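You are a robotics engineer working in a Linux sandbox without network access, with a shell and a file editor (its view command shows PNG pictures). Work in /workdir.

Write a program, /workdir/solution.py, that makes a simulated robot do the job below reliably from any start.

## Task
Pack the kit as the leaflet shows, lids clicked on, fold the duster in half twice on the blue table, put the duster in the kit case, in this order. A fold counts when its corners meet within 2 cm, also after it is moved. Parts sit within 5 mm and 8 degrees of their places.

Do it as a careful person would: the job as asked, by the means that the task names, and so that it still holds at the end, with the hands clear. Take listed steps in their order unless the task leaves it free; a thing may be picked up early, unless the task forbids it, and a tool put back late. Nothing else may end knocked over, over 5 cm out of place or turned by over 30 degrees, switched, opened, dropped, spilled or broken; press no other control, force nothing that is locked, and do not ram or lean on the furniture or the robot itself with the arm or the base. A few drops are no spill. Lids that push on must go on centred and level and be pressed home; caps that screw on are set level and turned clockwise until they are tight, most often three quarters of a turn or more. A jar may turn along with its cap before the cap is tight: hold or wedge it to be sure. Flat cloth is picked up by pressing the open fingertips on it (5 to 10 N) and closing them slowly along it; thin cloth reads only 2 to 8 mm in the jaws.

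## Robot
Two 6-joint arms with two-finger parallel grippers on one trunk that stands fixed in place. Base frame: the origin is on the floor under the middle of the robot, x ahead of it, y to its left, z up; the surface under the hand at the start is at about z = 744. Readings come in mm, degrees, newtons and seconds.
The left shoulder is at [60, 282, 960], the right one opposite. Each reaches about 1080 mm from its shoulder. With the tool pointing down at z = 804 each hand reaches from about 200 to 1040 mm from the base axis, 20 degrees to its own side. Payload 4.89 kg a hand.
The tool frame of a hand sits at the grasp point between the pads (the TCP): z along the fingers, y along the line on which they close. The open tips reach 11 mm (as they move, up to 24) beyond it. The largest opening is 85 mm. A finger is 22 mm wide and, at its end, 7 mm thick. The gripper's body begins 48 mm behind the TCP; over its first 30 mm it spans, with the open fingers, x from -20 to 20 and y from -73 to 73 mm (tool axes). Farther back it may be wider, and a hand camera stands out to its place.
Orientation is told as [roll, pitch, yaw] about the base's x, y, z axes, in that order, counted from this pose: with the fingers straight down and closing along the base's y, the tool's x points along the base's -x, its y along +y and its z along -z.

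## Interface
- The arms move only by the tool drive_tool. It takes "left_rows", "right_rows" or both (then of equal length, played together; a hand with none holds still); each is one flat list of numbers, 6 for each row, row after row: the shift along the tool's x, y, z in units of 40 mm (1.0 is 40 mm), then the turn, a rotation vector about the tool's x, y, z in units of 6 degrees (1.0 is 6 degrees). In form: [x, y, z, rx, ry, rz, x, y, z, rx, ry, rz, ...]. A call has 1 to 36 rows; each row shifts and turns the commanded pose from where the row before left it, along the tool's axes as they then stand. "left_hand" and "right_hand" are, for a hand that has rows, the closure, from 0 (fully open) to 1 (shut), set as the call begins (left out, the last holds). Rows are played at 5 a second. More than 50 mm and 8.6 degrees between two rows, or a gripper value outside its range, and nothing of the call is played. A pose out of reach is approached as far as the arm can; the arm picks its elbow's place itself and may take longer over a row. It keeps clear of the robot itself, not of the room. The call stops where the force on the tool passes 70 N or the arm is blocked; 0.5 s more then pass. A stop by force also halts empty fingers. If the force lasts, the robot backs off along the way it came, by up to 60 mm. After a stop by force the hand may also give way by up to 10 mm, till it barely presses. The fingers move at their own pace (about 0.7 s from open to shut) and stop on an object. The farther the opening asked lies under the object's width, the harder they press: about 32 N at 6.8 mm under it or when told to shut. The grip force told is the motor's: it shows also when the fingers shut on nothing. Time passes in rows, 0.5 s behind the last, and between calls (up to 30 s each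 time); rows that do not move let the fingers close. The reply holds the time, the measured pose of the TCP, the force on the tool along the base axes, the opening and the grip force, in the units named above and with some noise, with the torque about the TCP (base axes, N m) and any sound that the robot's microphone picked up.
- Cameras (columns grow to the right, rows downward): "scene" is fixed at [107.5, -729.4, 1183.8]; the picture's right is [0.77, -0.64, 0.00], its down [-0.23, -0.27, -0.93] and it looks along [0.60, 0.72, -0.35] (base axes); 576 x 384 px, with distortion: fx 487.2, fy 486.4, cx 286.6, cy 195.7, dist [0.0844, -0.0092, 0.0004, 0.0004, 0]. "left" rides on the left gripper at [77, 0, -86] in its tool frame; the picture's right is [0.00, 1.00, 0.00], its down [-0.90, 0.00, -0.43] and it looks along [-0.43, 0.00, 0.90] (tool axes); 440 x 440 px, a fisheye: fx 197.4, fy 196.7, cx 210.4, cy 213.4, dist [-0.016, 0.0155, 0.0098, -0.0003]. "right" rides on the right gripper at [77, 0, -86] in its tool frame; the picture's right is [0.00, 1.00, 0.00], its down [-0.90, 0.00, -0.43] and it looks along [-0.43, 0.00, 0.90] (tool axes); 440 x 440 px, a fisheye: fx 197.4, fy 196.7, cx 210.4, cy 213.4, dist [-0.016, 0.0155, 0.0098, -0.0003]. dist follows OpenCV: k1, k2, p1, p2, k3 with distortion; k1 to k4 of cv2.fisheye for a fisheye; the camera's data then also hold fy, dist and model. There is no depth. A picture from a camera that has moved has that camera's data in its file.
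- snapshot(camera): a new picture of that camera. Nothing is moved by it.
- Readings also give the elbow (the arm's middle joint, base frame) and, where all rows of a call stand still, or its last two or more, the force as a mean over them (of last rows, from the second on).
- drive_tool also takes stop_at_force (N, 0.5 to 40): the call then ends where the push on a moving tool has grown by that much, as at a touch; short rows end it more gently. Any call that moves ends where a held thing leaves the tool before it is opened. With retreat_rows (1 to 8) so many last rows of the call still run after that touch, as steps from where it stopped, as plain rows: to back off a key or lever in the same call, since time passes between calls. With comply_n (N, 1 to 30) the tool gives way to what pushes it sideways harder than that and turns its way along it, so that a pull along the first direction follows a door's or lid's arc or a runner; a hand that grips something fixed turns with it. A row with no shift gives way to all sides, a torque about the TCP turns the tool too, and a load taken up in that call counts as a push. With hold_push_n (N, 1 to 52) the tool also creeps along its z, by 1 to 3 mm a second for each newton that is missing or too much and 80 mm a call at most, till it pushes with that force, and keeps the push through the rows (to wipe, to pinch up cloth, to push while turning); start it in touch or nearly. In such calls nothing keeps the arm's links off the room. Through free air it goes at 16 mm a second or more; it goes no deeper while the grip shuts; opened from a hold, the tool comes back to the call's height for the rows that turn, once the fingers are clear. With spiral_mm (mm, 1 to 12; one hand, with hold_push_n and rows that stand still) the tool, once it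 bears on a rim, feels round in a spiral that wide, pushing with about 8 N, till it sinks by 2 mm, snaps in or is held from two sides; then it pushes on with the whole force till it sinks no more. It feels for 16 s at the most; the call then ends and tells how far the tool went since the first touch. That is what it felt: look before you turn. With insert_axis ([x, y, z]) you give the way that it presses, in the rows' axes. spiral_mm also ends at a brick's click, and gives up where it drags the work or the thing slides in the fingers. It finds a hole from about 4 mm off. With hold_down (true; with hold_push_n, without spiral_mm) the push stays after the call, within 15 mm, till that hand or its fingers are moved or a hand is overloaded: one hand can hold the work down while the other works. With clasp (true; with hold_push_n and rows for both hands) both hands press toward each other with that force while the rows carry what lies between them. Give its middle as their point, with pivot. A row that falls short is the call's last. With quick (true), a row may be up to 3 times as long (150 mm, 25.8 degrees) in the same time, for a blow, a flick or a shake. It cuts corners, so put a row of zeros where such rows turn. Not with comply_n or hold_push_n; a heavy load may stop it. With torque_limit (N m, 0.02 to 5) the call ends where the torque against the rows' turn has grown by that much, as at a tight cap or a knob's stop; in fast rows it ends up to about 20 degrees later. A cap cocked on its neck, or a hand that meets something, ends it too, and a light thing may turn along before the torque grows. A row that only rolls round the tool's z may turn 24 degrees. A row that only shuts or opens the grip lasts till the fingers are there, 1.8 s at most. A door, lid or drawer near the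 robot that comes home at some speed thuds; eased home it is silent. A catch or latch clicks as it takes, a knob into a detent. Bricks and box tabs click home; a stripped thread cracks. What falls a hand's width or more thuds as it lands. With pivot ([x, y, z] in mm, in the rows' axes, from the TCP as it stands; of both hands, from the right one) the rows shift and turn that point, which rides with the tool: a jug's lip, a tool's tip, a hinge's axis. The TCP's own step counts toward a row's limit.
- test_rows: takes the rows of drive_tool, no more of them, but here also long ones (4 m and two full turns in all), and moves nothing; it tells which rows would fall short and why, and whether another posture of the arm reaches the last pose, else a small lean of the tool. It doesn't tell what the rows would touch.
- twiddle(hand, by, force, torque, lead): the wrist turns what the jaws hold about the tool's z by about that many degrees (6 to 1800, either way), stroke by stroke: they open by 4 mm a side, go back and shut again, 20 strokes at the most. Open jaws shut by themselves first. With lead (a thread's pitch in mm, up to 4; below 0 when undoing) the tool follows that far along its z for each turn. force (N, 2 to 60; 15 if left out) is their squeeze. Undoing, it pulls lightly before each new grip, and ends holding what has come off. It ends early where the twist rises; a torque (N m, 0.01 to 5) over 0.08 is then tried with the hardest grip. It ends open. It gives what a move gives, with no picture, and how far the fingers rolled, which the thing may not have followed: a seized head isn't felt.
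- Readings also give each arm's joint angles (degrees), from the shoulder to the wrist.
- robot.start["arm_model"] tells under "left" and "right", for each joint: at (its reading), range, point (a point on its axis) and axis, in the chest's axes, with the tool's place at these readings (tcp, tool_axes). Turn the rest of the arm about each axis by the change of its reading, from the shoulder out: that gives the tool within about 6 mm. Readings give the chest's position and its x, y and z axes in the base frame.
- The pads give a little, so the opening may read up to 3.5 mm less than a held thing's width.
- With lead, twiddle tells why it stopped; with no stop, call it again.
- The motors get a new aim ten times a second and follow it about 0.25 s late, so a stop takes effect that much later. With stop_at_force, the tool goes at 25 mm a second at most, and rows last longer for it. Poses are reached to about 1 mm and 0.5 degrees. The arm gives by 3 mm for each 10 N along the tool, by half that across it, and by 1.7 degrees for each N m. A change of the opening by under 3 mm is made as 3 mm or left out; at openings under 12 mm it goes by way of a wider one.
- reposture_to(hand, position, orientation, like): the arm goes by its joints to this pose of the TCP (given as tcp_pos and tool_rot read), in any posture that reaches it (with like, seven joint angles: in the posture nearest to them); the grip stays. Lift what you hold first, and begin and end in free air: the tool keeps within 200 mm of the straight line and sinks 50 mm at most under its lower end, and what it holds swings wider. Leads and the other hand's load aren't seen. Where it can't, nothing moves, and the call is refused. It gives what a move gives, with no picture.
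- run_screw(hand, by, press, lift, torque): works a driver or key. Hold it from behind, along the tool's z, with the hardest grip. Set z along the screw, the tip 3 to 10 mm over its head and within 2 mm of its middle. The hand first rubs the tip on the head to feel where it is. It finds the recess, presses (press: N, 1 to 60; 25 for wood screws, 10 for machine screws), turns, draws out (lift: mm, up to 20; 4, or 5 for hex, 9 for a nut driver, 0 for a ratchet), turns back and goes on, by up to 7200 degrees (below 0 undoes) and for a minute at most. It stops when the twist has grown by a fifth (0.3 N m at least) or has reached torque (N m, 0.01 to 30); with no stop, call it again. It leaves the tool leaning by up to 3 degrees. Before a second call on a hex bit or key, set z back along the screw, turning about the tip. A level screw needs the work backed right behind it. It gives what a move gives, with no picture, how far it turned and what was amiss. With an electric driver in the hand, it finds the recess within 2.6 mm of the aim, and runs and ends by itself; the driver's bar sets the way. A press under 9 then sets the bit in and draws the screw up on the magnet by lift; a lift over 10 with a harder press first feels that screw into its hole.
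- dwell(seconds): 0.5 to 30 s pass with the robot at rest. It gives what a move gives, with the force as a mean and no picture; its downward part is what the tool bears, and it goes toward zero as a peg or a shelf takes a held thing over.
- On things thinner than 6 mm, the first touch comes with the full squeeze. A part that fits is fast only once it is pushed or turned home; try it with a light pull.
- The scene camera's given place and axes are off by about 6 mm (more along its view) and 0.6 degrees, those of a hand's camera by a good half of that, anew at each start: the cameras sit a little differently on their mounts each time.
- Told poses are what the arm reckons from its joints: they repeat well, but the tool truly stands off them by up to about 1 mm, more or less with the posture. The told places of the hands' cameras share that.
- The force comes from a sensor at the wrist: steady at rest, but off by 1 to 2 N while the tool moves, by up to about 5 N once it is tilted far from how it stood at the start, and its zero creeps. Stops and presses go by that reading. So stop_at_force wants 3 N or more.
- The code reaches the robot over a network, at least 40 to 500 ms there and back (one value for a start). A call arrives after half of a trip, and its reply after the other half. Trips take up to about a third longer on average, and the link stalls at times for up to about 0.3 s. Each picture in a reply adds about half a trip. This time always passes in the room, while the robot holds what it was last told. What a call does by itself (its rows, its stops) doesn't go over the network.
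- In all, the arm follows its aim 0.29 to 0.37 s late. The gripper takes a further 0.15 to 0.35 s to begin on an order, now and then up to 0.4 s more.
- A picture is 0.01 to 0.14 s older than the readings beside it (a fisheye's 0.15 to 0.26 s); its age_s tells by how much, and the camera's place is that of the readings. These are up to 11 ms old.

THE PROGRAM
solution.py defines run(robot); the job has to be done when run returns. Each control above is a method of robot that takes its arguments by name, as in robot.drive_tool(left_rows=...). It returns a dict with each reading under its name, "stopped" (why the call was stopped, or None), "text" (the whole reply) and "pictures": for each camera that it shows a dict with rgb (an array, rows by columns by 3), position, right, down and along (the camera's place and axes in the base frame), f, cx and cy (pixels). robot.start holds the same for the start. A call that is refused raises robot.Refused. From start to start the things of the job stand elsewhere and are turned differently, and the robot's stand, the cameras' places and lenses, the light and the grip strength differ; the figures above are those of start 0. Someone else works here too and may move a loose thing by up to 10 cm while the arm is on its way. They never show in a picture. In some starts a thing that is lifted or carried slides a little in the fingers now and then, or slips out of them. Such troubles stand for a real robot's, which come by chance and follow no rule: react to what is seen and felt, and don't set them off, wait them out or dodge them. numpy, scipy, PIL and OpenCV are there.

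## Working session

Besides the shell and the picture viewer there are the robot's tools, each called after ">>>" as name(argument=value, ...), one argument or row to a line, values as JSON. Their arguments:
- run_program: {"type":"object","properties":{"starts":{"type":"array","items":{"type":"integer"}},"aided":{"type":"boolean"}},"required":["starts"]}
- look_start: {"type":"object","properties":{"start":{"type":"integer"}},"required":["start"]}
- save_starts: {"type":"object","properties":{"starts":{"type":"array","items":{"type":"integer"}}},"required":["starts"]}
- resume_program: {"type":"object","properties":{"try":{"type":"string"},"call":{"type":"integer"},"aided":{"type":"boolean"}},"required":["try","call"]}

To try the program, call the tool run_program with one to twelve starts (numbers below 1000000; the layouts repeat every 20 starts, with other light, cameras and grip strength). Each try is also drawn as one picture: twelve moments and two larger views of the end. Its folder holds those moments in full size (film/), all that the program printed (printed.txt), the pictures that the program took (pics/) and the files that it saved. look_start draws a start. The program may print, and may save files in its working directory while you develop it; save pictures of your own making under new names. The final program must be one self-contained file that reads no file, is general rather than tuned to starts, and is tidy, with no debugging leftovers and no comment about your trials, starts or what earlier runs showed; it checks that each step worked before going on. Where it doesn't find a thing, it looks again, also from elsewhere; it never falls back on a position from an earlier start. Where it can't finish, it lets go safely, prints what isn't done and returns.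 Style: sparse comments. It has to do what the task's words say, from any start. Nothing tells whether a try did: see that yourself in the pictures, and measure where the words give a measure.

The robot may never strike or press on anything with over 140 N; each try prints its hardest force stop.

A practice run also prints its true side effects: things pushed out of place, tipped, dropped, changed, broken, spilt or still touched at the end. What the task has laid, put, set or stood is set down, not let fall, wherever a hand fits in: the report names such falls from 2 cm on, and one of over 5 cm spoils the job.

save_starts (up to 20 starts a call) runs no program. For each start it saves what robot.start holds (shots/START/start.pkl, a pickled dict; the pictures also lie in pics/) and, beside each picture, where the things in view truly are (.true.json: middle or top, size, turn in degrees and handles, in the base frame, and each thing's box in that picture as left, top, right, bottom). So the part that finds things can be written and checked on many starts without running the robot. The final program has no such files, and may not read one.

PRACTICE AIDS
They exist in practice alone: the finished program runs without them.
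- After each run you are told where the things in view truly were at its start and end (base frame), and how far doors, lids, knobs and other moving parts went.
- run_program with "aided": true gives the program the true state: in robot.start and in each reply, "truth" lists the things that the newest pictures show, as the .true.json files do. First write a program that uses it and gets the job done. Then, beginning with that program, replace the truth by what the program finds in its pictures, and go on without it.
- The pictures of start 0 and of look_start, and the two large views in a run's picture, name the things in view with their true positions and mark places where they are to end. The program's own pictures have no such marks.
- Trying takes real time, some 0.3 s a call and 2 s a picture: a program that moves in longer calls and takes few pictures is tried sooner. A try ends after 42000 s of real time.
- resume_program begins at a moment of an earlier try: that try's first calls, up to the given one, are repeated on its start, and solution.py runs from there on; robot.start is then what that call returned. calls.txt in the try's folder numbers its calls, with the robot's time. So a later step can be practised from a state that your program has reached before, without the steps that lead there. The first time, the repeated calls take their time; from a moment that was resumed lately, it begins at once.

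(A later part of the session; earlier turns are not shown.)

```bash
cd /workdir; wc -l dev/src/*; ls runs | tail -30
```

```text
  120 dev/src/1_base.py
  247 dev/src/2_vision.py
  177 dev/src/3_motion.py
  184 dev/src/4_room.py
  230 dev/src/5_pack.py
  638 dev/src/6_cloth.py
   98 dev/src/8_dbg.py
   40 dev/src/9_run.py
 1734 total
057_start94
057_start96
058_start72
059_start72
060_start72
061_start72
062_start104
062_start105
062_start106
062_start107
062_start108
062_start109
062_start110
062_start111
062_start112
062_start113
062_start114
062_start115
063_start116
063_start117
063_start118
063_start119
063_start120
063_start122
063_start123
063_start125
063_start127
063_start129
063_start133
063_start141
```

```bash
cd /workdir; cat dev/src/1_base.py dev/src/2_vision.py
```

```text
"""Packs the cleaning kit, folds the duster twice and lays it in the case. Units: mm, degrees, N."""
import contextlib
import itertools
from collections import namedtuple

import cv2
import numpy as np
from scipy import ndimage
from scipy.optimize import linear_sum_assignment
from scipy.spatial.distance import cdist
from scipy.spatial.transform import Rotation

HANDS = ("left", "right")
SIDE = {"left": 1, "right": -1}
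OTHER = {"left": "right", "right": "left"}
UP = np.array([0.0, 0.0, 1.0])
TIP = 24.6  # shut fingertips beyond the TCP
FULL_STRETCH = 811


class Trouble(Exception):
    """A step did not work."""


class Slip(Trouble):
    """What a hand held has left it."""


FAULTS = (Trouble, ValueError, np.linalg.LinAlgError)  # the last two: a fit or a search had nothing to work on


def vec(*parts):
    return np.concatenate([np.ravel(p) for p in parts]).astype(float)


def norm(v):
    return np.linalg.norm(v, axis=-1)


def unit(v):
    return v / (norm(v)[..., None] + 1e-12)


def toward(angle):
    a = np.radians(angle)
    return np.stack([np.cos(a), np.sin(a)], -1)


def bearing(v):
    return np.degrees(np.arctan2(v[..., 1], v[..., 0]))


def left_of(v):
    return np.stack([-v[..., 1], v[..., 0]], -1)


def wrap(angle, around=0.0, period=360.0):
    return (angle - around + period / 2) % period - period / 2 + around


def at_height(xy, z):
    return np.concatenate([xy, np.broadcast_to(z, np.shape(xy)[:-1])[..., None]], -1)


def ramp(v, zero, one):
    return np.clip((v - zero) / (one - zero), 0, 1)


def spin(*rotvec):
    return Rotation.from_rotvec(vec(*rotvec), degrees=True).as_matrix()


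def grid(low, high, step):
    axes = [np.arange(a, b + step / 2, step, dtype=float) for a, b in zip(low, high)]
    return np.stack(np.meshgrid(*axes, indexing="ij"), -1)


def largest(mask):
    labels, count = ndimage.label(mask)
    return labels == 1 + np.bincount(labels.ravel())[1:].argmax() if count else mask


class Shape:
    """A convex solid: a point or rectangle (half sizes), widened by a profile of (radius, height)."""

    def __init__(self, profile, half=(0, 0), kind="part"):
        around = toward(np.arange(3.75, 360, 7.5))
        self.points = np.vstack([at_height(np.sign(around) * half + around * r, z) for r, z in profile])
        self.half, self.height = self.points.max(0)[:2], self.points[:, 2].max()
        self.round, self.kind = not any(half), kind

    def cloud(self, size, yaw=0, tilt=0):
        """Its points when it rests with its middle over the origin, tipped about its y by tilt."""
        points = (self.points - UP * self.height / 2) @ (spin(0, 0, yaw) @ spin(0, tilt, 0)).T * size
        return points - UP * points[:, 2].min()


# The kit at unit size; its true size is measured on the case.
DECK, WELL_FLOOR, TRAY_FLOOR, ROW = 22.3, 9.8, 4.0, 91.8
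TRAY, TRAY_HALF = vec(0, -43), vec(120, 90)
CASE = Shape([(7, 0), (8.6, DECK)], (116, 128.5), "case")
JAR = Shape([(20.5, 0), (21.7, 1.5), (22.1, 28), (20.5, 36.7)])
LID = Shape([(23.5, 0), (23.5, 9.5), (22.5, 11)])
BRUSH = Shape([(1, 0), (3, 16), (3, 28.5), (1.5, 30.5)], (10.9, 32.2))
BOTTLE = Shape([(15, 0), (16.5, 1.5), (16.5, 58), (8, 75), (3.6, 86.5)])
CAP = Shape([(11.5, 0), (11.4, 20.8)])
JAR_WELL = Shape([(23.1, 0)], kind="hole")
BOTTLE_WELL = Shape([(17.55, 0)], kind="hole")
SLOT = Shape([(2, 0)], (12.8, 34.2), "hole")

# along: place in the row; seat: height of its foot when packed; hold: fingertips above its foot
Part = namedtuple("Part", "name shape colour along seat hold well on")
PARTS = {p.name: p for p in (
    Part("black jar", JAR, "black", 30.4, WELL_FLOOR, 17, JAR_WELL, None),
    Part("brown jar", JAR, "brown", -36.2, WELL_FLOOR, 17, JAR_WELL, None),
    Part("black lid", LID, "black", 30.4, 39.5, 2.2, None, "black jar"),
    Part("brown lid", LID, "brown", -36.2, 39.5, 2.2, None, "brown jar"),
    Part("brush", BRUSH, "wood", 94.0, WELL_FLOOR, 18, SLOT, None),
    Part("bottle", BOTTLE, "bottle", -96.3, WELL_FLOOR, 30, BOTTLE_WELL, None),
    Part("cap", CAP, "white", -96.3, 80.0, 5, None, "bottle"))}
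def pixels(image, uv, blend=cv2.INTER_LINEAR):
    flat = np.resize(uv.astype(np.float32), (uv.size // 2048 + 1, 1024, 2))
    out = cv2.remap(image, flat, None, blend)
    return out.reshape(-1, *image.shape[2:])[:uv.size // 2].reshape(uv.shape[:-1] + image.shape[2:])


class Camera:
    """What is learnt about a hand's camera: the error of its mount and the table's tint in it."""

    def __init__(self):
        self.error = np.zeros(6)
        self.tint = None

    def learn_tint(self, views):
        chroma = np.vstack([v.chroma[20:230:3, 60:360:3].reshape(-1, 2) for v in views])
        blue = chroma[(chroma[:, 0] < -0.1) & (chroma[:, 1] < 0.12)]
        if len(blue) < 300:
            raise Trouble("the blue table is not in view")
        self.tint = np.median(blue, 0)
        for v in views:
            v.colours = None


class View:
    """A fisheye picture, with the pose of the tool and the boxes on it that block the sight."""

    def __init__(self, picture, camera, tool, boxes):
        self.rgb = np.asarray(picture["rgb"], np.float32)
        self.grey = self.rgb.mean(2)
        self.blue = 120 * (self.rgb[..., 2] - self.rgb[..., 0]) / (self.grey + 6)
        self.camera, self.tool, self.boxes = camera, tool, boxes
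        u, _, vt = np.linalg.svd(np.array([picture[k] for k in ("right", "down", "along")], float).T)
        self.told = vec(picture["position"]), u @ vt
        self.focal, self.centre = vec(picture["f"], picture["fy"]), vec(picture["cx"], picture["cy"])
        self.lens = vec(vec(picture["dist"])[::-1], 1)
        self.log = np.log(cv2.GaussianBlur(self.rgb, (0, 0), 0.7) + 6)
        r, g, b = self.log.transpose(2, 0, 1)
        self.chroma, self.light = np.dstack([r - b, g - (r + b) / 2]), g
        self.colours = None

    @property
    def eye(self):
        return self.told[0] + self.told[1] @ self.camera.error[:3]

    def project(self, points):
        q = (points - self.eye) @ self.told[1] @ spin(self.camera.error[3:])
        off = norm(q[..., :2]) + 1e-9
        angle = np.minimum(np.arctan2(off, q[..., 2]), 1.5)
        return q[..., :2] * (angle * np.polyval(self.lens, angle ** 2) / off)[..., None] * self.focal + self.centre

    def sees(self, points):
        seen = norm(self.project(points) - self.centre) < 207
        eye = (self.eye - self.tool[0]) @ self.tool[1]
        ray = (points - self.eye) @ self.tool[1] + 1e-9
        for low, high in self.boxes:
            a, b = (low - eye) / ray, (high - eye) / ray
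            seen &= np.minimum(a, b).max(-1) > np.minimum(np.maximum(a, b).min(-1), 1)
        return seen

    def colour(self, name, points):
        """How much the points look like the named colour, from 0 to 1."""
        if self.colours is None:
            warm, green = (self.chroma - self.camera.tint).transpose(2, 0, 1)
            table = ramp(abs(warm), 0.2, 0.09) * ramp(abs(green), 0.14, 0.07)
            light = self.light - np.median(self.light[table >= min(0.9, table.max())])
            grey = ramp(warm, 0.09, 0.2) * ramp(warm, 0.7, 0.5) * ramp(green, 0.2, 0.12)
            brown = ramp(warm, 0.38, 0.58) * ramp(green, 0.27, 0.18)
            white = grey * ramp(light, -0.35, 0.15)
            teal = ramp(green, 0.07, 0.16) * ramp(warm, 0.4, 0.2)
            self.colours = {
                "table": table * ramp(light, -1.2, -0.8), "grey": grey, "white": white,
                "black": grey * ramp(light, 0.55, -0.2), "brown": brown * ramp(light, 1.2, -0.2),
                "wood": brown * ramp(light, -1.2, -0.05), "bottle": np.maximum(teal, 0.6 * white),
                "yellow": ramp(warm, 0.45, 0.85) * ramp(green, 0.05, 0.18)}
        return pixels(self.colours[name].astype(np.float32), self.project(points))

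    def edges(self, points, tangents, kind, reach):
        """The strongest edge across an outline at each point: its pixel, normal and weight."""
        uv = self.project(points)
        along = unit(self.project(points + tangents / 2) - uv)
        normal = left_of(along)
        steps = np.arange(-reach - 1.25, reach + 1.3, 0.25)
        line = uv[:, None] + normal[:, None] * steps[:, None]
        image = {"hole": self.grey, "pad": self.grey, "case": self.blue, "part": self.rgb}[kind]
        profile = sum(pixels(image, line + k * along[:, None], cv2.INTER_CUBIC) for k in (-1, 0, 1))
        slope = ndimage.gaussian_filter1d(profile, 2.4, axis=1, order=1, mode="nearest") * 4 / 3
        slope = norm(slope) / 1.7 if kind == "part" else slope
        best = slope[:, 5:-5].argmax(1) + 5
        a, b, c = (slope[np.arange(len(uv)), best + k] for k in (-1, 0, 1))
        shift = steps[best] + np.clip((a - c) / np.minimum(a - 2 * b + c, -1e-9), -1, 1) / 8
        return uv + normal * shift[:, None], normal, ramp(b, 1, 6) * (b >= np.maximum(a, c))


Outline = namedtuple("Outline", "view points tangents kind")


def silhouette(cloud, eye, count):
    """The shadow that an eye's rays cast of a cloud on the plane z = 0: its points and normals."""
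    flat = eye[:2] + (cloud[:, :2] - eye[:2]) * eye[2] / (eye[2] - cloud[:, 2:])
    hull = flat[cv2.convexHull(flat.astype(np.float32), returnPoints=False).ravel()]
    centre, rays = (hull.min(0) + hull.max(0)) / 2, toward(np.arange(count) * 360 / count)
    normal = left_of(unit(hull - np.roll(hull, -1, 0)))
    nearness = rays @ normal.T / (((hull - centre) * normal).sum(1) + 1e-9)
    return at_height(centre + rays / nearness.max(1)[:, None], 0), at_height(normal[nearness.argmax(1)], 0)


def trace(view, shape, foot, yaw, size, tilt=0):
    points, normals = silhouette(shape.cloud(size, yaw, tilt), view.eye - foot, 48)
    return Outline(view, foot + points, np.cross(UP, normals), shape.kind)


def fit(model, guess, spread, reaches=(4, 2.5, 1.5)):
    """Moves model(x), a list of outlines, onto the pictures' edges. Gives x and the share that fits."""
    guess, spread = vec(guess), vec(spread)
    x = guess.copy()
    for reach in reaches:
        outlines = model(x)
        seen = vec(*[o.view.sees(o.points) | (o.kind == "pad") for o in outlines])
        found = [o.view.edges(o.points, o.tangents, o.kind, reach) for o in outlines]
        edge, normal, weight = (np.concatenate(column) for column in zip(*found))

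        def gaps(at):
            return ((np.vstack([o.view.project(o.points) for o in model(at)]) - edge) * normal).sum(1)

        start = gaps(x)
        slopes = np.stack([(gaps(x + d) - start) * 100 for d in np.eye(len(x)) / 100], 1)
        step, prior = 0 * x, 0.3 / spread ** 2
        for tolerance in reach / vec(1.5, 2, 3, 4, 5, 5):
            w = seen * weight / (1 + ((start + slopes @ step) / tolerance) ** 2) ** 2
            step = np.linalg.solve(slopes.T * w @ slopes + np.diag(prior), prior * (guess - x) - slopes.T * w @ start)
        x = x + step
    return x, (seen * weight * (abs(gaps(x)) < 0.8)).sum() / max(seen.sum(), 0.3 * len(seen))


def fit_solid(view, shape, foot, yaw, size, tilt):
    """Place and yaw of a solid, and the share of its outline that fits."""
    x, share = fit(lambda x: [trace(view, shape, vec(x[:2], foot[2]), x[2], x[3] / 100, tilt)],
                   vec(foot[:2], yaw, size * 100), (10, 10, 10, 0.5))
    return x[:3], share


def pad_outline(view):
    """The silhouette of the open fingers' pads."""
    points, tangents = [], []
    for side in (-1, 1):
        corners = np.array([[9.55, 49.1, 8.3], [9.55, 42.1, 8.3], [-9.55, 42.1, 8.3], [-9.55, 42.1, -24]]) * (1, side, 1)
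        for a, b in zip(corners, corners[1:]):
            points += [a + (b - a) * t for t in np.linspace(0.25, 0.75, 12)]
            tangents += [unit(b - a) * side] * 12
    tcp, axes = view.tool
    return Outline(view, tcp + np.array(points) @ axes.T, np.array(tangents) @ axes.T, "pad")


def find_pads(views):
    """Shifts the camera on its mount until the fingers are where its pictures have them."""
    view, points, tangents, _ = pad_outline(views[0])
    grey = np.mean([v.grey for v in views], 0)
    normal = left_of(unit(view.project(points + tangents) - view.project(points)))
    shifts = grid((-10, -12, -15), (10, 12, 15), 1.25).reshape(-1, 3)
    uv = view.project(points - (shifts @ view.told[1].T)[:, None])
    contrast = np.clip(pixels(grey, uv + 1.5 * normal) - pixels(grey, uv - 1.5 * normal), -25, 25)
    view.camera.error[:3] += shifts[contrast.mean(1).argmax()]


def mosaic(views, colour, points):
    """A colour's strength at the points in each view, NaN where the view does not see them."""
    return np.array([np.where(v.sees(points), v.colour(colour, points), np.nan) for v in views])


def mean_seen(values, axis=0, unseen=0.0):
    count = np.isfinite(values).sum(axis)
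    return np.where(count > 0, np.nansum(values, axis) / np.maximum(count, 1), unseen)


def search_case(views, middle, z, sizes):
    """The grey rectangle with table all round it: place, yaw (but for quarter turns) and size."""
    step = 5
    points = at_height(grid(middle - 750, middle + 750, step), z)
    image = mean_seen(mosaic(views, "grey", points) - mosaic(views, "table", points)).astype(np.float32)
    best = (-np.inf,)
    for yaw in range(0, 180, 3):
        places = (points[..., :2] - middle) @ spin(0, 0, yaw)[:2, :2].T
        turned = pixels(image, (places[..., ::-1] + 750) / step)
        for size in sizes:
            boxes = [2 * np.round(CASE.half[::-1] * size / step - 0.5).astype(int) + 1 + k for k in (-6, 0, 6)]
            inner, edge, outer = (cv2.boxFilter(turned, -1, tuple(map(int, b)), normalize=False) for b in boxes)
            score = (2 * edge - inner - outer) / (boxes[2].prod() - boxes[0].prod())
            best = max(best, (score.max(), *(middle + places.reshape(-1, 2)[score.argmax()]), yaw, size))
    if best[0] < 0.4:
        raise Trouble("the case is not in view")
    return vec(best[1:])


Spot = namedtuple("Spot", "xy yaw tilt floor")  # floor: height over the table of what it rests on


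def likeness(views, colour, cloud, feet, on_table):
    """How well a solid at each of the feet explains the views: its colour inside, another one around it."""
    scores, weights = [], []
    for v in views:
        eye = v.eye - feet.mean(0)
        points, normals = silhouette(cloud, eye, 24)
        rim, ring = (feet[:, None] + points + k * normals * (1.5 + norm(eye) / 130) for k in (-1, 1))
        inside = mosaic([v], colour, np.hstack([rim, feet[:, None] + (points[::2] + points.mean(0)) / 2]))[0]
        if on_table:
            around = 0.7 * mosaic([v], colour, ring)[0] + 0.3 * (1 - v.colour("table", ring))
            scores.append(mean_seen(inside, 1) - mean_seen(around, 1))
        else:
            step = abs(pixels(v.log, v.project(rim)) - pixels(v.log, v.project(ring))).max(-1)
            scores.append(np.sqrt(mean_seen(inside, 1)) * mean_seen(np.where(v.sees(ring), np.tanh(4 * step), np.nan), 1))
        weights.append((np.isfinite(inside).mean(1) > 0.8) / norm(eye) ** 4)
    return (np.array(scores) * weights).sum(0) / (np.sum(weights, 0) + 1e-20)


def best_match(views, part, places, z, size, tilt=0, floor=0.0):
    """The part's likeliest spot among the places, and how likely it is."""
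    views = sorted(views, key=lambda v: norm(v.eye[:2] - places[0]))[:4]
    yaws = range(0, 360, 15) if tilt else [0] if part.shape.round else range(0, 180, 10)
    scores = np.array([likeness(views, part.colour, part.shape.cloud(size, yaw, tilt), at_height(places, z + floor),
                                floor == 0) for yaw in yaws])
    turn, place = np.unravel_index(scores.argmax(), scores.shape)
    return Spot(places[place], yaws[turn], tilt, floor), scores.max()


def matches(views, part, places, z, size, tilt=0, floor=0.0):
    """The best match in each patch of places that have the part's colour, the best one first."""
    height = part.shape.cloud(size, 0, tilt)[:, 2].max()
    column = at_height(places, z + floor)[:, None] + UP * height * vec(0.1, 0.4, 0.7)[:, None]
    likely = places[mean_seen(mosaic(views, part.colour, column)).mean(1) > 0.25]
    patch = np.unique(likely // 80, axis=0, return_inverse=True)[1].ravel()
    found = [best_match(views, part, likely[patch == n], z, size, tilt, floor) for n in set(patch)]
    return sorted(found, key=lambda f: -f[1])


def search_parts(views, parts, places, z, size):
    """Finds the upright parts among the places, no two at the same one."""
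    sites, best = [], {}
    for row, part in enumerate(parts):
        for spot, score in matches(views, part, places, z, size):
            site = next((i for i, s in enumerate(sites) if norm(s - spot.xy) < 30), len(sites))
            if site == len(sites):
                sites.append(spot.xy)
            best.setdefault((row, site), (spot, score))
    gain = np.zeros((len(parts), len(sites)))
    for key, (_, score) in best.items():
        gain[key] = score * (score > 0.35)
    return {parts[r].name: best[r, s] for r, s in zip(*linear_sum_assignment(-gain ** 2)) if gain[r, s]}
```

```bash
cd /workdir; cat dev/src/3_motion.py dev/src/4_room.py
```

```text
# A pose is x, y, z of the shut fingertips, the yaw, and the fingers' lean toward x and y.
def frame(pose):
    axes = spin(pose[5], -pose[4], 0) @ spin(0, 0, pose[3]) @ np.diag([-1.0, 1.0, -1.0])
    return pose[:3] - axes[:, 2] * TIP, axes


def pose_of(tip, axes, near_yaw):
    lean = unit(axes[:2, 2]) * np.degrees(np.arccos(min(1, -axes[2, 2])))
    return vec(tip, wrap(bearing(-spin(-lean[1], lean[0], 0) @ axes[:, 0]), near_yaw), lean)


def tip_gain(width):
    """How far the fingertips advance while they close from this width."""
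    return TIP - 11 - 57 * (np.sqrt(1 - (width / 114 - 0.1045) ** 2) - 0.768)


def shoulder(hand):
    return vec(60, 420 * SIDE[hand], 960)


def heading(hand, xy):
    """The direction of the arm's plane with the wrist over this point."""
    way = xy[:2] - shoulder(hand)[:2]
    return bearing(way) + SIDE[hand] * np.degrees(np.arcsin(min(1, 134 / norm(way))))


def distance(hand, xy):
    return norm(xy[..., :2] - shoulder(hand)[:2])


def wrist_joints(hand, tcp, axes):
    """The wrist's two joints and the forearm's end."""
    wrist = tcp - axes[:, 2] * 242
    across = vec(left_of(toward(heading(hand, wrist))), 0)
    inner = wrist - 100 * unit(np.cross(axes[:, 2], across))
    return wrist, inner, inner + SIDE[hand] * 134 * across


def stretch_of(hand, pose):
    """The distance that upper arm and forearm have to span."""
    return norm(wrist_joints(hand, *frame(pose))[2] - shoulder(hand))


def arm_balls(hand, pose):
    """Hand, camera and forearm as balls: x, y, z and radius."""
    tcp, axes = frame(pose)
    joints = wrist_joints(hand, tcp, axes)
    span = joints[2] - shoulder(hand)
    elbow = joints[2] - span / 2 + UP * np.sqrt(max(408 ** 2 - span @ span / 4, 0))
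    hand_balls = np.array([(0, 12, 8, 14), (0, -12, 8, 14), (0, 28, -38, 22), (0, -28, -38, 22), (0, 35, -78, 32),
                           (0, -35, -78, 32), (80, 0, -92, 28), (0, 0, -130, 42), (0, 0, -185, 45)])
    return np.vstack([np.c_[tcp + hand_balls[:, :3] @ axes.T, hand_balls[:, 3]], at_height(np.array(joints), 60),
                      at_height(np.linspace(joints[2], elbow, 7), 50)])


def elbow_room(hand, pose):
    """The room to spare from the trunk, the arm's own base and the other shoulder; below 0 there is too little."""
    centres, radii = np.hsplit(arm_balls(hand, pose), [3])
    gaps = [norm(np.maximum(abs(centres - (60, 0, 700)) - (100, 520, 97), 0)) - 15,
            norm(centres - (150, -315 * SIDE[hand], 960)) - 70, distance(hand, centres[:11]) - 112]
    return min(stretch_of(hand, pose) - 195, *[(gap - radii[:len(gap), 0]).min() for gap in gaps])


def gap_between_arms(poses):
    a, b = (arm_balls(hand, within_reach(hand, pose)) for hand, pose in poses.items())
    return (cdist(a[:, :3], b[:, :3]) - a[:, 3:] - b[:, 3]).min()


def within_reach(hand, pose):
    """The pose, leaning outward as far as the arm needs it to."""
    pose = vec(pose)
    for _ in range(6):
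        missing = stretch_of(hand, pose) - FULL_STRETCH
        if missing < 0.1:
            break
        pose[4:] += toward(heading(hand, pose)) * min(missing / 5, 8)
    return pose


def hand_boxes(width):
    """The gripper and its camera as boxes in the tool's frame."""
    half, end = width / 2, TIP - tip_gain(width)
    return [(vec(-11, half - 1, -15), vec(11, half + 9, end)), (vec(-11, -half - 9, -15), vec(11, 1 - half, end)),
            (vec(-14, half - 2, -30), vec(14, half + 24, end - 12)),
            (vec(-14, -half - 24, -30), vec(14, 2 - half, end - 12)), (vec(-45, -80, -100), vec(25, 80, -24))]


class Rig:
    """The two hands and their cameras."""

    def __init__(self, robot):
        self.robot, self.now = robot, robot.start
        self.cameras = {hand: Camera() for hand in HANDS}
        self.opened = True

    def tool(self, hand):
        turn = Rotation.from_euler("xyz", self.now[hand + "_tool_rot"], degrees=True).as_matrix()
        return vec(self.now[hand + "_tcp_pos"]), turn @ np.diag([-1.0, 1.0, -1.0])

    def pose(self, hand):
        tcp, axes = self.tool(hand)
        return pose_of(tcp + axes[:, 2] * TIP, axes, heading(hand, tcp - axes[:, 2] * 242))

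    def width(self, hand):
        return self.now[hand + "_gripper_width"]

    def force(self, hand):
        return vec(self.now.get(hand + "_mean force", self.now[hand + "_force"]))

    def view(self, hand, picture=None, held=()):
        picture = picture or self.robot.snapshot(camera=hand)["pictures"][hand]
        return View(picture, self.cameras[hand], self.tool(hand), hand_boxes(self.width(hand)) + list(held))

    def play(self, rows, grip=None, **options):
        """Plays the rows; tells whether a touch that was asked for ended them."""
        if grip is not None:
            self.opened = all(grip > max(self.width(hand) - 2, 0) for hand in rows)
            options.update({hand + "_hand": float(np.clip(1 - grip / 85, 0, 1)) for hand in rows})
        for first in range(0, len(next(iter(rows.values()))), 36):
            part = {hand + "_rows": np.ravel(r[first:first + 36]).tolist() for hand, r in rows.items()}
            try:
                self.now = self.robot.drive_tool(**part, **options)
            except self.robot.Refused as refusal:
                raise Trouble(refusal) from refusal
            if self.now["stopped"]:
                if "as was asked" not in self.now["text"] and "spiral_mm" not in options:
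                    raise (Slip if "left the tool" in self.now["stopped"] else Trouble)(self.now["stopped"])
                return True
        return False

    def stay(self, hands, count, **options):
        self.play({hand: np.zeros((count, 6)) for hand in hands}, **options)

    def move(self, ways, step=45, turn=8, rest=0, **options):
        """Moves each hand through its poses, the hands in step with each other."""
        ways = {hand: np.vstack([self.pose(hand), way]) for hand, way in ways.items()}
        legs = np.diff(np.array(list(ways.values())), axis=1)
        counts = np.ceil(np.maximum(norm(legs[..., :3]) / step, norm(legs[..., 3:]) / turn).max(0) + 1e-6)
        for slower in (1, 1.3, 2, 4):
            times = vec(0, *[i + np.arange(1, n + 1) / n for i, n in enumerate(np.ceil(counts * slower))])
            rows = {}
            for hand, way in ways.items():
                poses = np.array([np.interp(times, range(len(way)), column) for column in way.T]).T
                frames = [frame(poses[0])] + [frame(within_reach(hand, p)) for p in poses[1:]]
                frames += frames[-1:] * rest
                rows[hand] = np.array([vec((q - p) @ a / 40, Rotation.from_matrix(a.T @ b).as_rotvec(degrees=True) / 6)
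                                       for (p, a), (q, b) in zip(frames, frames[1:])])
            if all(norm(r[:, :3]).max() < 1.24 and norm(r[:, 3:]).max() < 1.42 for r in rows.values()):
                break
        try:
            touched = self.play(rows, **options)
        except Slip:
            if not self.opened:
                raise
            return self.move({hand: way[-1] for hand, way in ways.items()}, step, turn, rest, **options)
        if not touched and any(norm(self.pose(hand)[:3] - way[-1, :3]) > 30 for hand, way in ways.items()):
            raise Trouble("a hand did not get where it was sent")
        return touched

    def travel(self, ways, **options):
        """Moves the empty hands together or, if the arms are in each other's way, in turn."""
        for hands in (HANDS, ["right"], ["left"]):
            try:
                self.move({hand: ways[hand] for hand in hands}, **options)
                if hands == HANDS:
                    return
            except Trouble:
                continue
        self.move(ways, **options)

    def shift(self, hands, by, **options):
        return self.move({hand: self.pose(hand) + vec(by, 0, 0, 0) for hand in hands}, **options)

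    def rise(self, hands, z, **options):
        """Straight up to at least this height."""
        poses = {hand: self.pose(hand) for hand in hands}
        self.move({hand: vec(p[:2], max(p[2], z), p[3:]) for hand, p in poses.items()}, **options)
class Room:
    """Where the table, the case and the loose parts are."""

    def __init__(self, rig):
        self.rig, self.z, self.size = rig, 744.0, 1.0
        self.spots, self.packed = {}, []
        views = [rig.view(hand, rig.robot.start["pictures"][hand]) for hand in HANDS]
        for v in views:
            v.camera.learn_tint([v])
        self.find_table(views)

    def on_table(self, depth, sideways):
        return self.front + depth * self.inward + sideways * left_of(self.inward)

    def table_coordinates(self, xy):
        return (xy[..., :2] - self.front) @ np.stack([self.inward, left_of(self.inward)], 1)

    def in_case(self, *local):
        return self.case[:2] + spin(0, 0, self.case[2])[:2, :2] @ vec(*local) * self.size

    def case_coordinates(self, xy):
        return (xy[..., :2] - self.case[:2]) @ spin(0, 0, self.case[2])[:2, :2]

    def gap_to_case(self, xy):
        return norm(np.maximum(abs(self.case_coordinates(xy)) - CASE.half * self.size, 0))

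    def obstacles(self, but=None):
        """Points of all that stands on the table, with their heights over it."""
        points = [at_height(self.cells[self.yellow][::3], 50.0), at_height(self.cells[self.gap_to_back < 0][::23], 80.0),
                  at_height(self.cells[self.gap_to_case(self.cells) == 0][::5], DECK * self.size)]
        for part in PARTS.values():
            spot = self.spots.get(part.name)
            if part.name in self.packed:
                spot = Spot(self.in_case(part.along, ROW), self.case[2], 0, part.seat * self.size)
            if spot and part is not but:
                points.append(part.shape.cloud(self.size, spot.yaw, spot.tilt)[::4] + vec(spot.xy, spot.floor))
        return np.vstack(points)

    def find_table(self, views):
        points = grid((100, -1100), (1500, 1100), 4)
        blue = mean_seen(mosaic(views, "table", at_height(points, self.z))) > 0.5
        top = largest(ndimage.binary_opening(blue, iterations=3))
        if top.sum() < 5000:
            raise Trouble("the blue table is not in view")
        centre, sides, angle = cv2.minAreaRect(points[top].astype(np.float32))
        self.inward = toward(wrap(angle, 0, 90))
        self.depth, self.length = sorted(sides)
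        self.front = centre - self.inward * self.depth / 2

    def fit_front_edge(self, views):
        sideways = np.linspace(-0.45, 0.45, 80)[:, None] * self.length
        along = np.tile(vec(left_of(self.inward), 0), (80, 1))

        def model(x):
            points = at_height(self.on_table(x[0] - np.radians(x[1]) * sideways, sideways), self.z)
            return [Outline(v, points, along, "case") for v in views]

        x, share = fit(model, (0, 0), (20, 2), (8, 5, 3, 2))
        if share > 0.4:
            self.front, self.inward = self.on_table(x[0], 0), toward(bearing(self.inward) + x[1])

    def park(self, hand):
        home = vec(430, 640 * SIDE[hand], self.z + 310, 0, 0, 0)
        if norm(self.rig.pose(hand) - home) > 10:
            here = self.rig.pose(hand)
            self.rig.move({hand: [vec(here[:2], max(here[2], self.z + 200), here[3:]), home]})

    def overview(self, attempt=0):
        """Pictures of the whole table, from other places at each attempt."""
        views = []
        for depth, sideways in ((190, 500), (360, 330), (190, 160)):
            depth, sideways = depth - 40 * (attempt % 3), sideways + 60 * (attempt % 2)
            self.rig.travel({hand: vec(self.on_table(depth, sideways * SIDE[hand]), self.z + 270, 0, 0, 0)
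                             for hand in HANDS}, grip=85, rest=1)
            views += [self.rig.view(hand) for hand in HANDS]
        return views

    def wells(self, view, case, size, z):
        """The rims of the wells that are still empty."""
        return [trace(view, p.well, vec(case[:2], z) + spin(0, 0, case[2]) @ vec(p.along, ROW, DECK) * size, case[2], size)
                for p in PARTS.values() if p.well and p.name not in self.packed]

    def calibrate(self, views, reaches):
        """Fits the case, the table's height and the cameras' mounts to the wells and the finger pads."""
        cameras = list(self.rig.cameras.values())

        def model(x):
            cameras[0].error, cameras[1].error = x[5:11], x[11:]
            return [o for v in views for o in self.wells(v, x[:3], x[3] / 100, x[4]) + [pad_outline(v)]]

        x, share = fit(model, vec(self.case, self.size * 100, self.z, *[c.error for c in cameras]),
                       (8, 8, 3, 3, 8) + 2 * (2, 2, 2, 0.4, 0.4, 0.4), reaches)
        self.case, self.size, self.z = x[:3], x[3] / 100, x[4]
        dbg("calibrate", x, share)  #D
        return share

    def survey(self, attempt):
        """Finds the case and, with it, how the cameras sit."""
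        views = self.overview(attempt)
        for camera in self.rig.cameras.values():
            own = [v for v in views if v.camera is camera]
            camera.error = np.zeros(6)
            camera.learn_tint(own)
            find_pads(own)
        found = search_case(views, self.on_table(self.depth / 2, 0), self.z + DECK, np.arange(0.9, 1.28, 0.04))
        self.size = found[3]
        self.case = max((vec(found[:2], found[2] + turn) for turn in (0, 90, 180, 270)), key=lambda case: fit(
            lambda x: [o for v in views for o in self.wells(v, x[:3], x[3] / 100, x[4])],
            vec(case, self.size * 100, self.z), (8, 8, 3, 3, 8), (6, 4, 2.5))[1])
        hand = self.packer = min(HANDS, key=lambda h: distance(h, self.case))
        self.calibrate(views, (6, 4, 2.5, 1.5))
        self.park(OTHER[hand])
        row, close = self.in_case(0, ROW - 20), []
        for turn in (-75, 0, 75):
            self.rig.move({hand: vec(row, self.z + 140, bearing(self.inward) + turn, 0, 0)}, rest=1)
            close.append(self.rig.view(hand))
        if self.calibrate(views + close, (5, 3, 2, 1.5, 1.5)) < 0.6 or not self.track_case(close):
            raise Trouble("the wells of the case were not found")
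        self.find_table(views)
        self.fit_front_edge(views)
        self.find_parts(views)

    def track_case(self, views, reaches=(6, 4, 2.5, 1.5)):
        def model(x):
            return [o for v in views for o in self.wells(v, x, self.size, self.z)
                    + [trace(v, CASE, vec(x[:2], self.z), x[2], self.size)]]

        case, share = fit(model, self.case, (4, 4, 2), reaches)
        dbg("track", case - self.case, share)  #D
        if share > 0.45:
            self.case = case
        return share > 0.45

    def look_again(self, attempt, lost=None):
        views = self.overview(attempt)
        found = search_case(views, self.case[:2], self.z + DECK * self.size, [self.size])
        self.case = vec(found[:2], wrap(found[2], self.case[2], 90))
        self.track_case(views)
        places, found = self.find_parts(views)
        if lost:
            self.find_lost(views, lost, places, found)

    def check_case(self):
        """Makes sure that the case still stands where it stood."""
        hand, yaw = self.packer, heading(self.packer, self.case)
        self.rig.move({hand: vec(self.case[:2] + 85 * toward(yaw), self.z + 220, yaw, 0, 0)}, grip=85, rest=1)
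        if not self.track_case([self.rig.view(hand)]):
            self.look_again(0)

    def find_lost(self, views, part, places, found):
        """Looks for a part that may have fallen over, or into the case."""
        local = grid(-CASE.half, CASE.half, 4).reshape(-1, 2)
        inside = self.case[:2] + local @ spin(0, 0, self.case[2])[:2, :2].T * self.size
        taken = np.array([(0, 9999)] + [(PARTS[name].along, ROW) for name in self.packed])
        deck = (local[:, 1] > TRAY[1] + TRAY_HALF[1]) & (cdist(local, taken).min(1) > 28)
        tray = (abs(local - TRAY) < TRAY_HALF - 8).all(1)
        options = [match for tilt in ([0] if part.shape is LID else [0, 90])
                   for where, floor in ((places, 0.0), (inside[tray], TRAY_FLOOR), (inside[deck], DECK - 2))
                   for match in matches(views, part, where, self.z, self.size, tilt, floor * self.size)]
        options = [(spot, score) for spot, score in options if score > 0.36 and not any(
            name != part.name and norm(other.xy - spot.xy) < 30 and rival > score for name, (other, rival) in found.items())]
        dbg_lost(self, part, options)  #D
        if not options:
            raise Trouble(f"the {part.name} was not found")
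        self.spots[part.name] = max(options, key=lambda o: o[1] - min(o[0].floor / 20, 0.4))[0]

    def find_parts(self, views):
        """Maps the bare table and the duster, and finds the loose parts."""
        cells = grid((0, -self.length / 2), (self.depth, self.length / 2), 3)
        self.cells = self.on_table(cells[..., :1], cells[..., 1:])
        points = at_height(self.cells, self.z)
        blue = mosaic(views, "table", points)
        self.bare = np.nan_to_num(blue).max(0) > 0.6
        self.yellow = largest((mean_seen(mosaic(views, "yellow", points)) > 0.4) & ~self.bare)
        outside = self.gap_to_case(self.cells) > 6
        thick = ndimage.distance_transform_edt(~self.bare & ~self.yellow & outside) > 14
        self.gap_to_back = 3 * (ndimage.distance_transform_edt(~thick) - 14)
        inside = (cells[..., 0] > 8) & (abs(cells[..., 1]) < self.length / 2 - 30) & (self.gap_to_back > 12)
        loose = [p for p in PARTS.values() if p.name not in self.packed]
        places = self.cells[(mean_seen(blue, unseen=1) < 0.4) & inside & outside]
        found = search_parts(views, loose, places, self.z, self.size)
        self.spots = {name: spot for name, (spot, _) in found.items()}
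        dbg_parts(self, views)  #D
        return places, found
```

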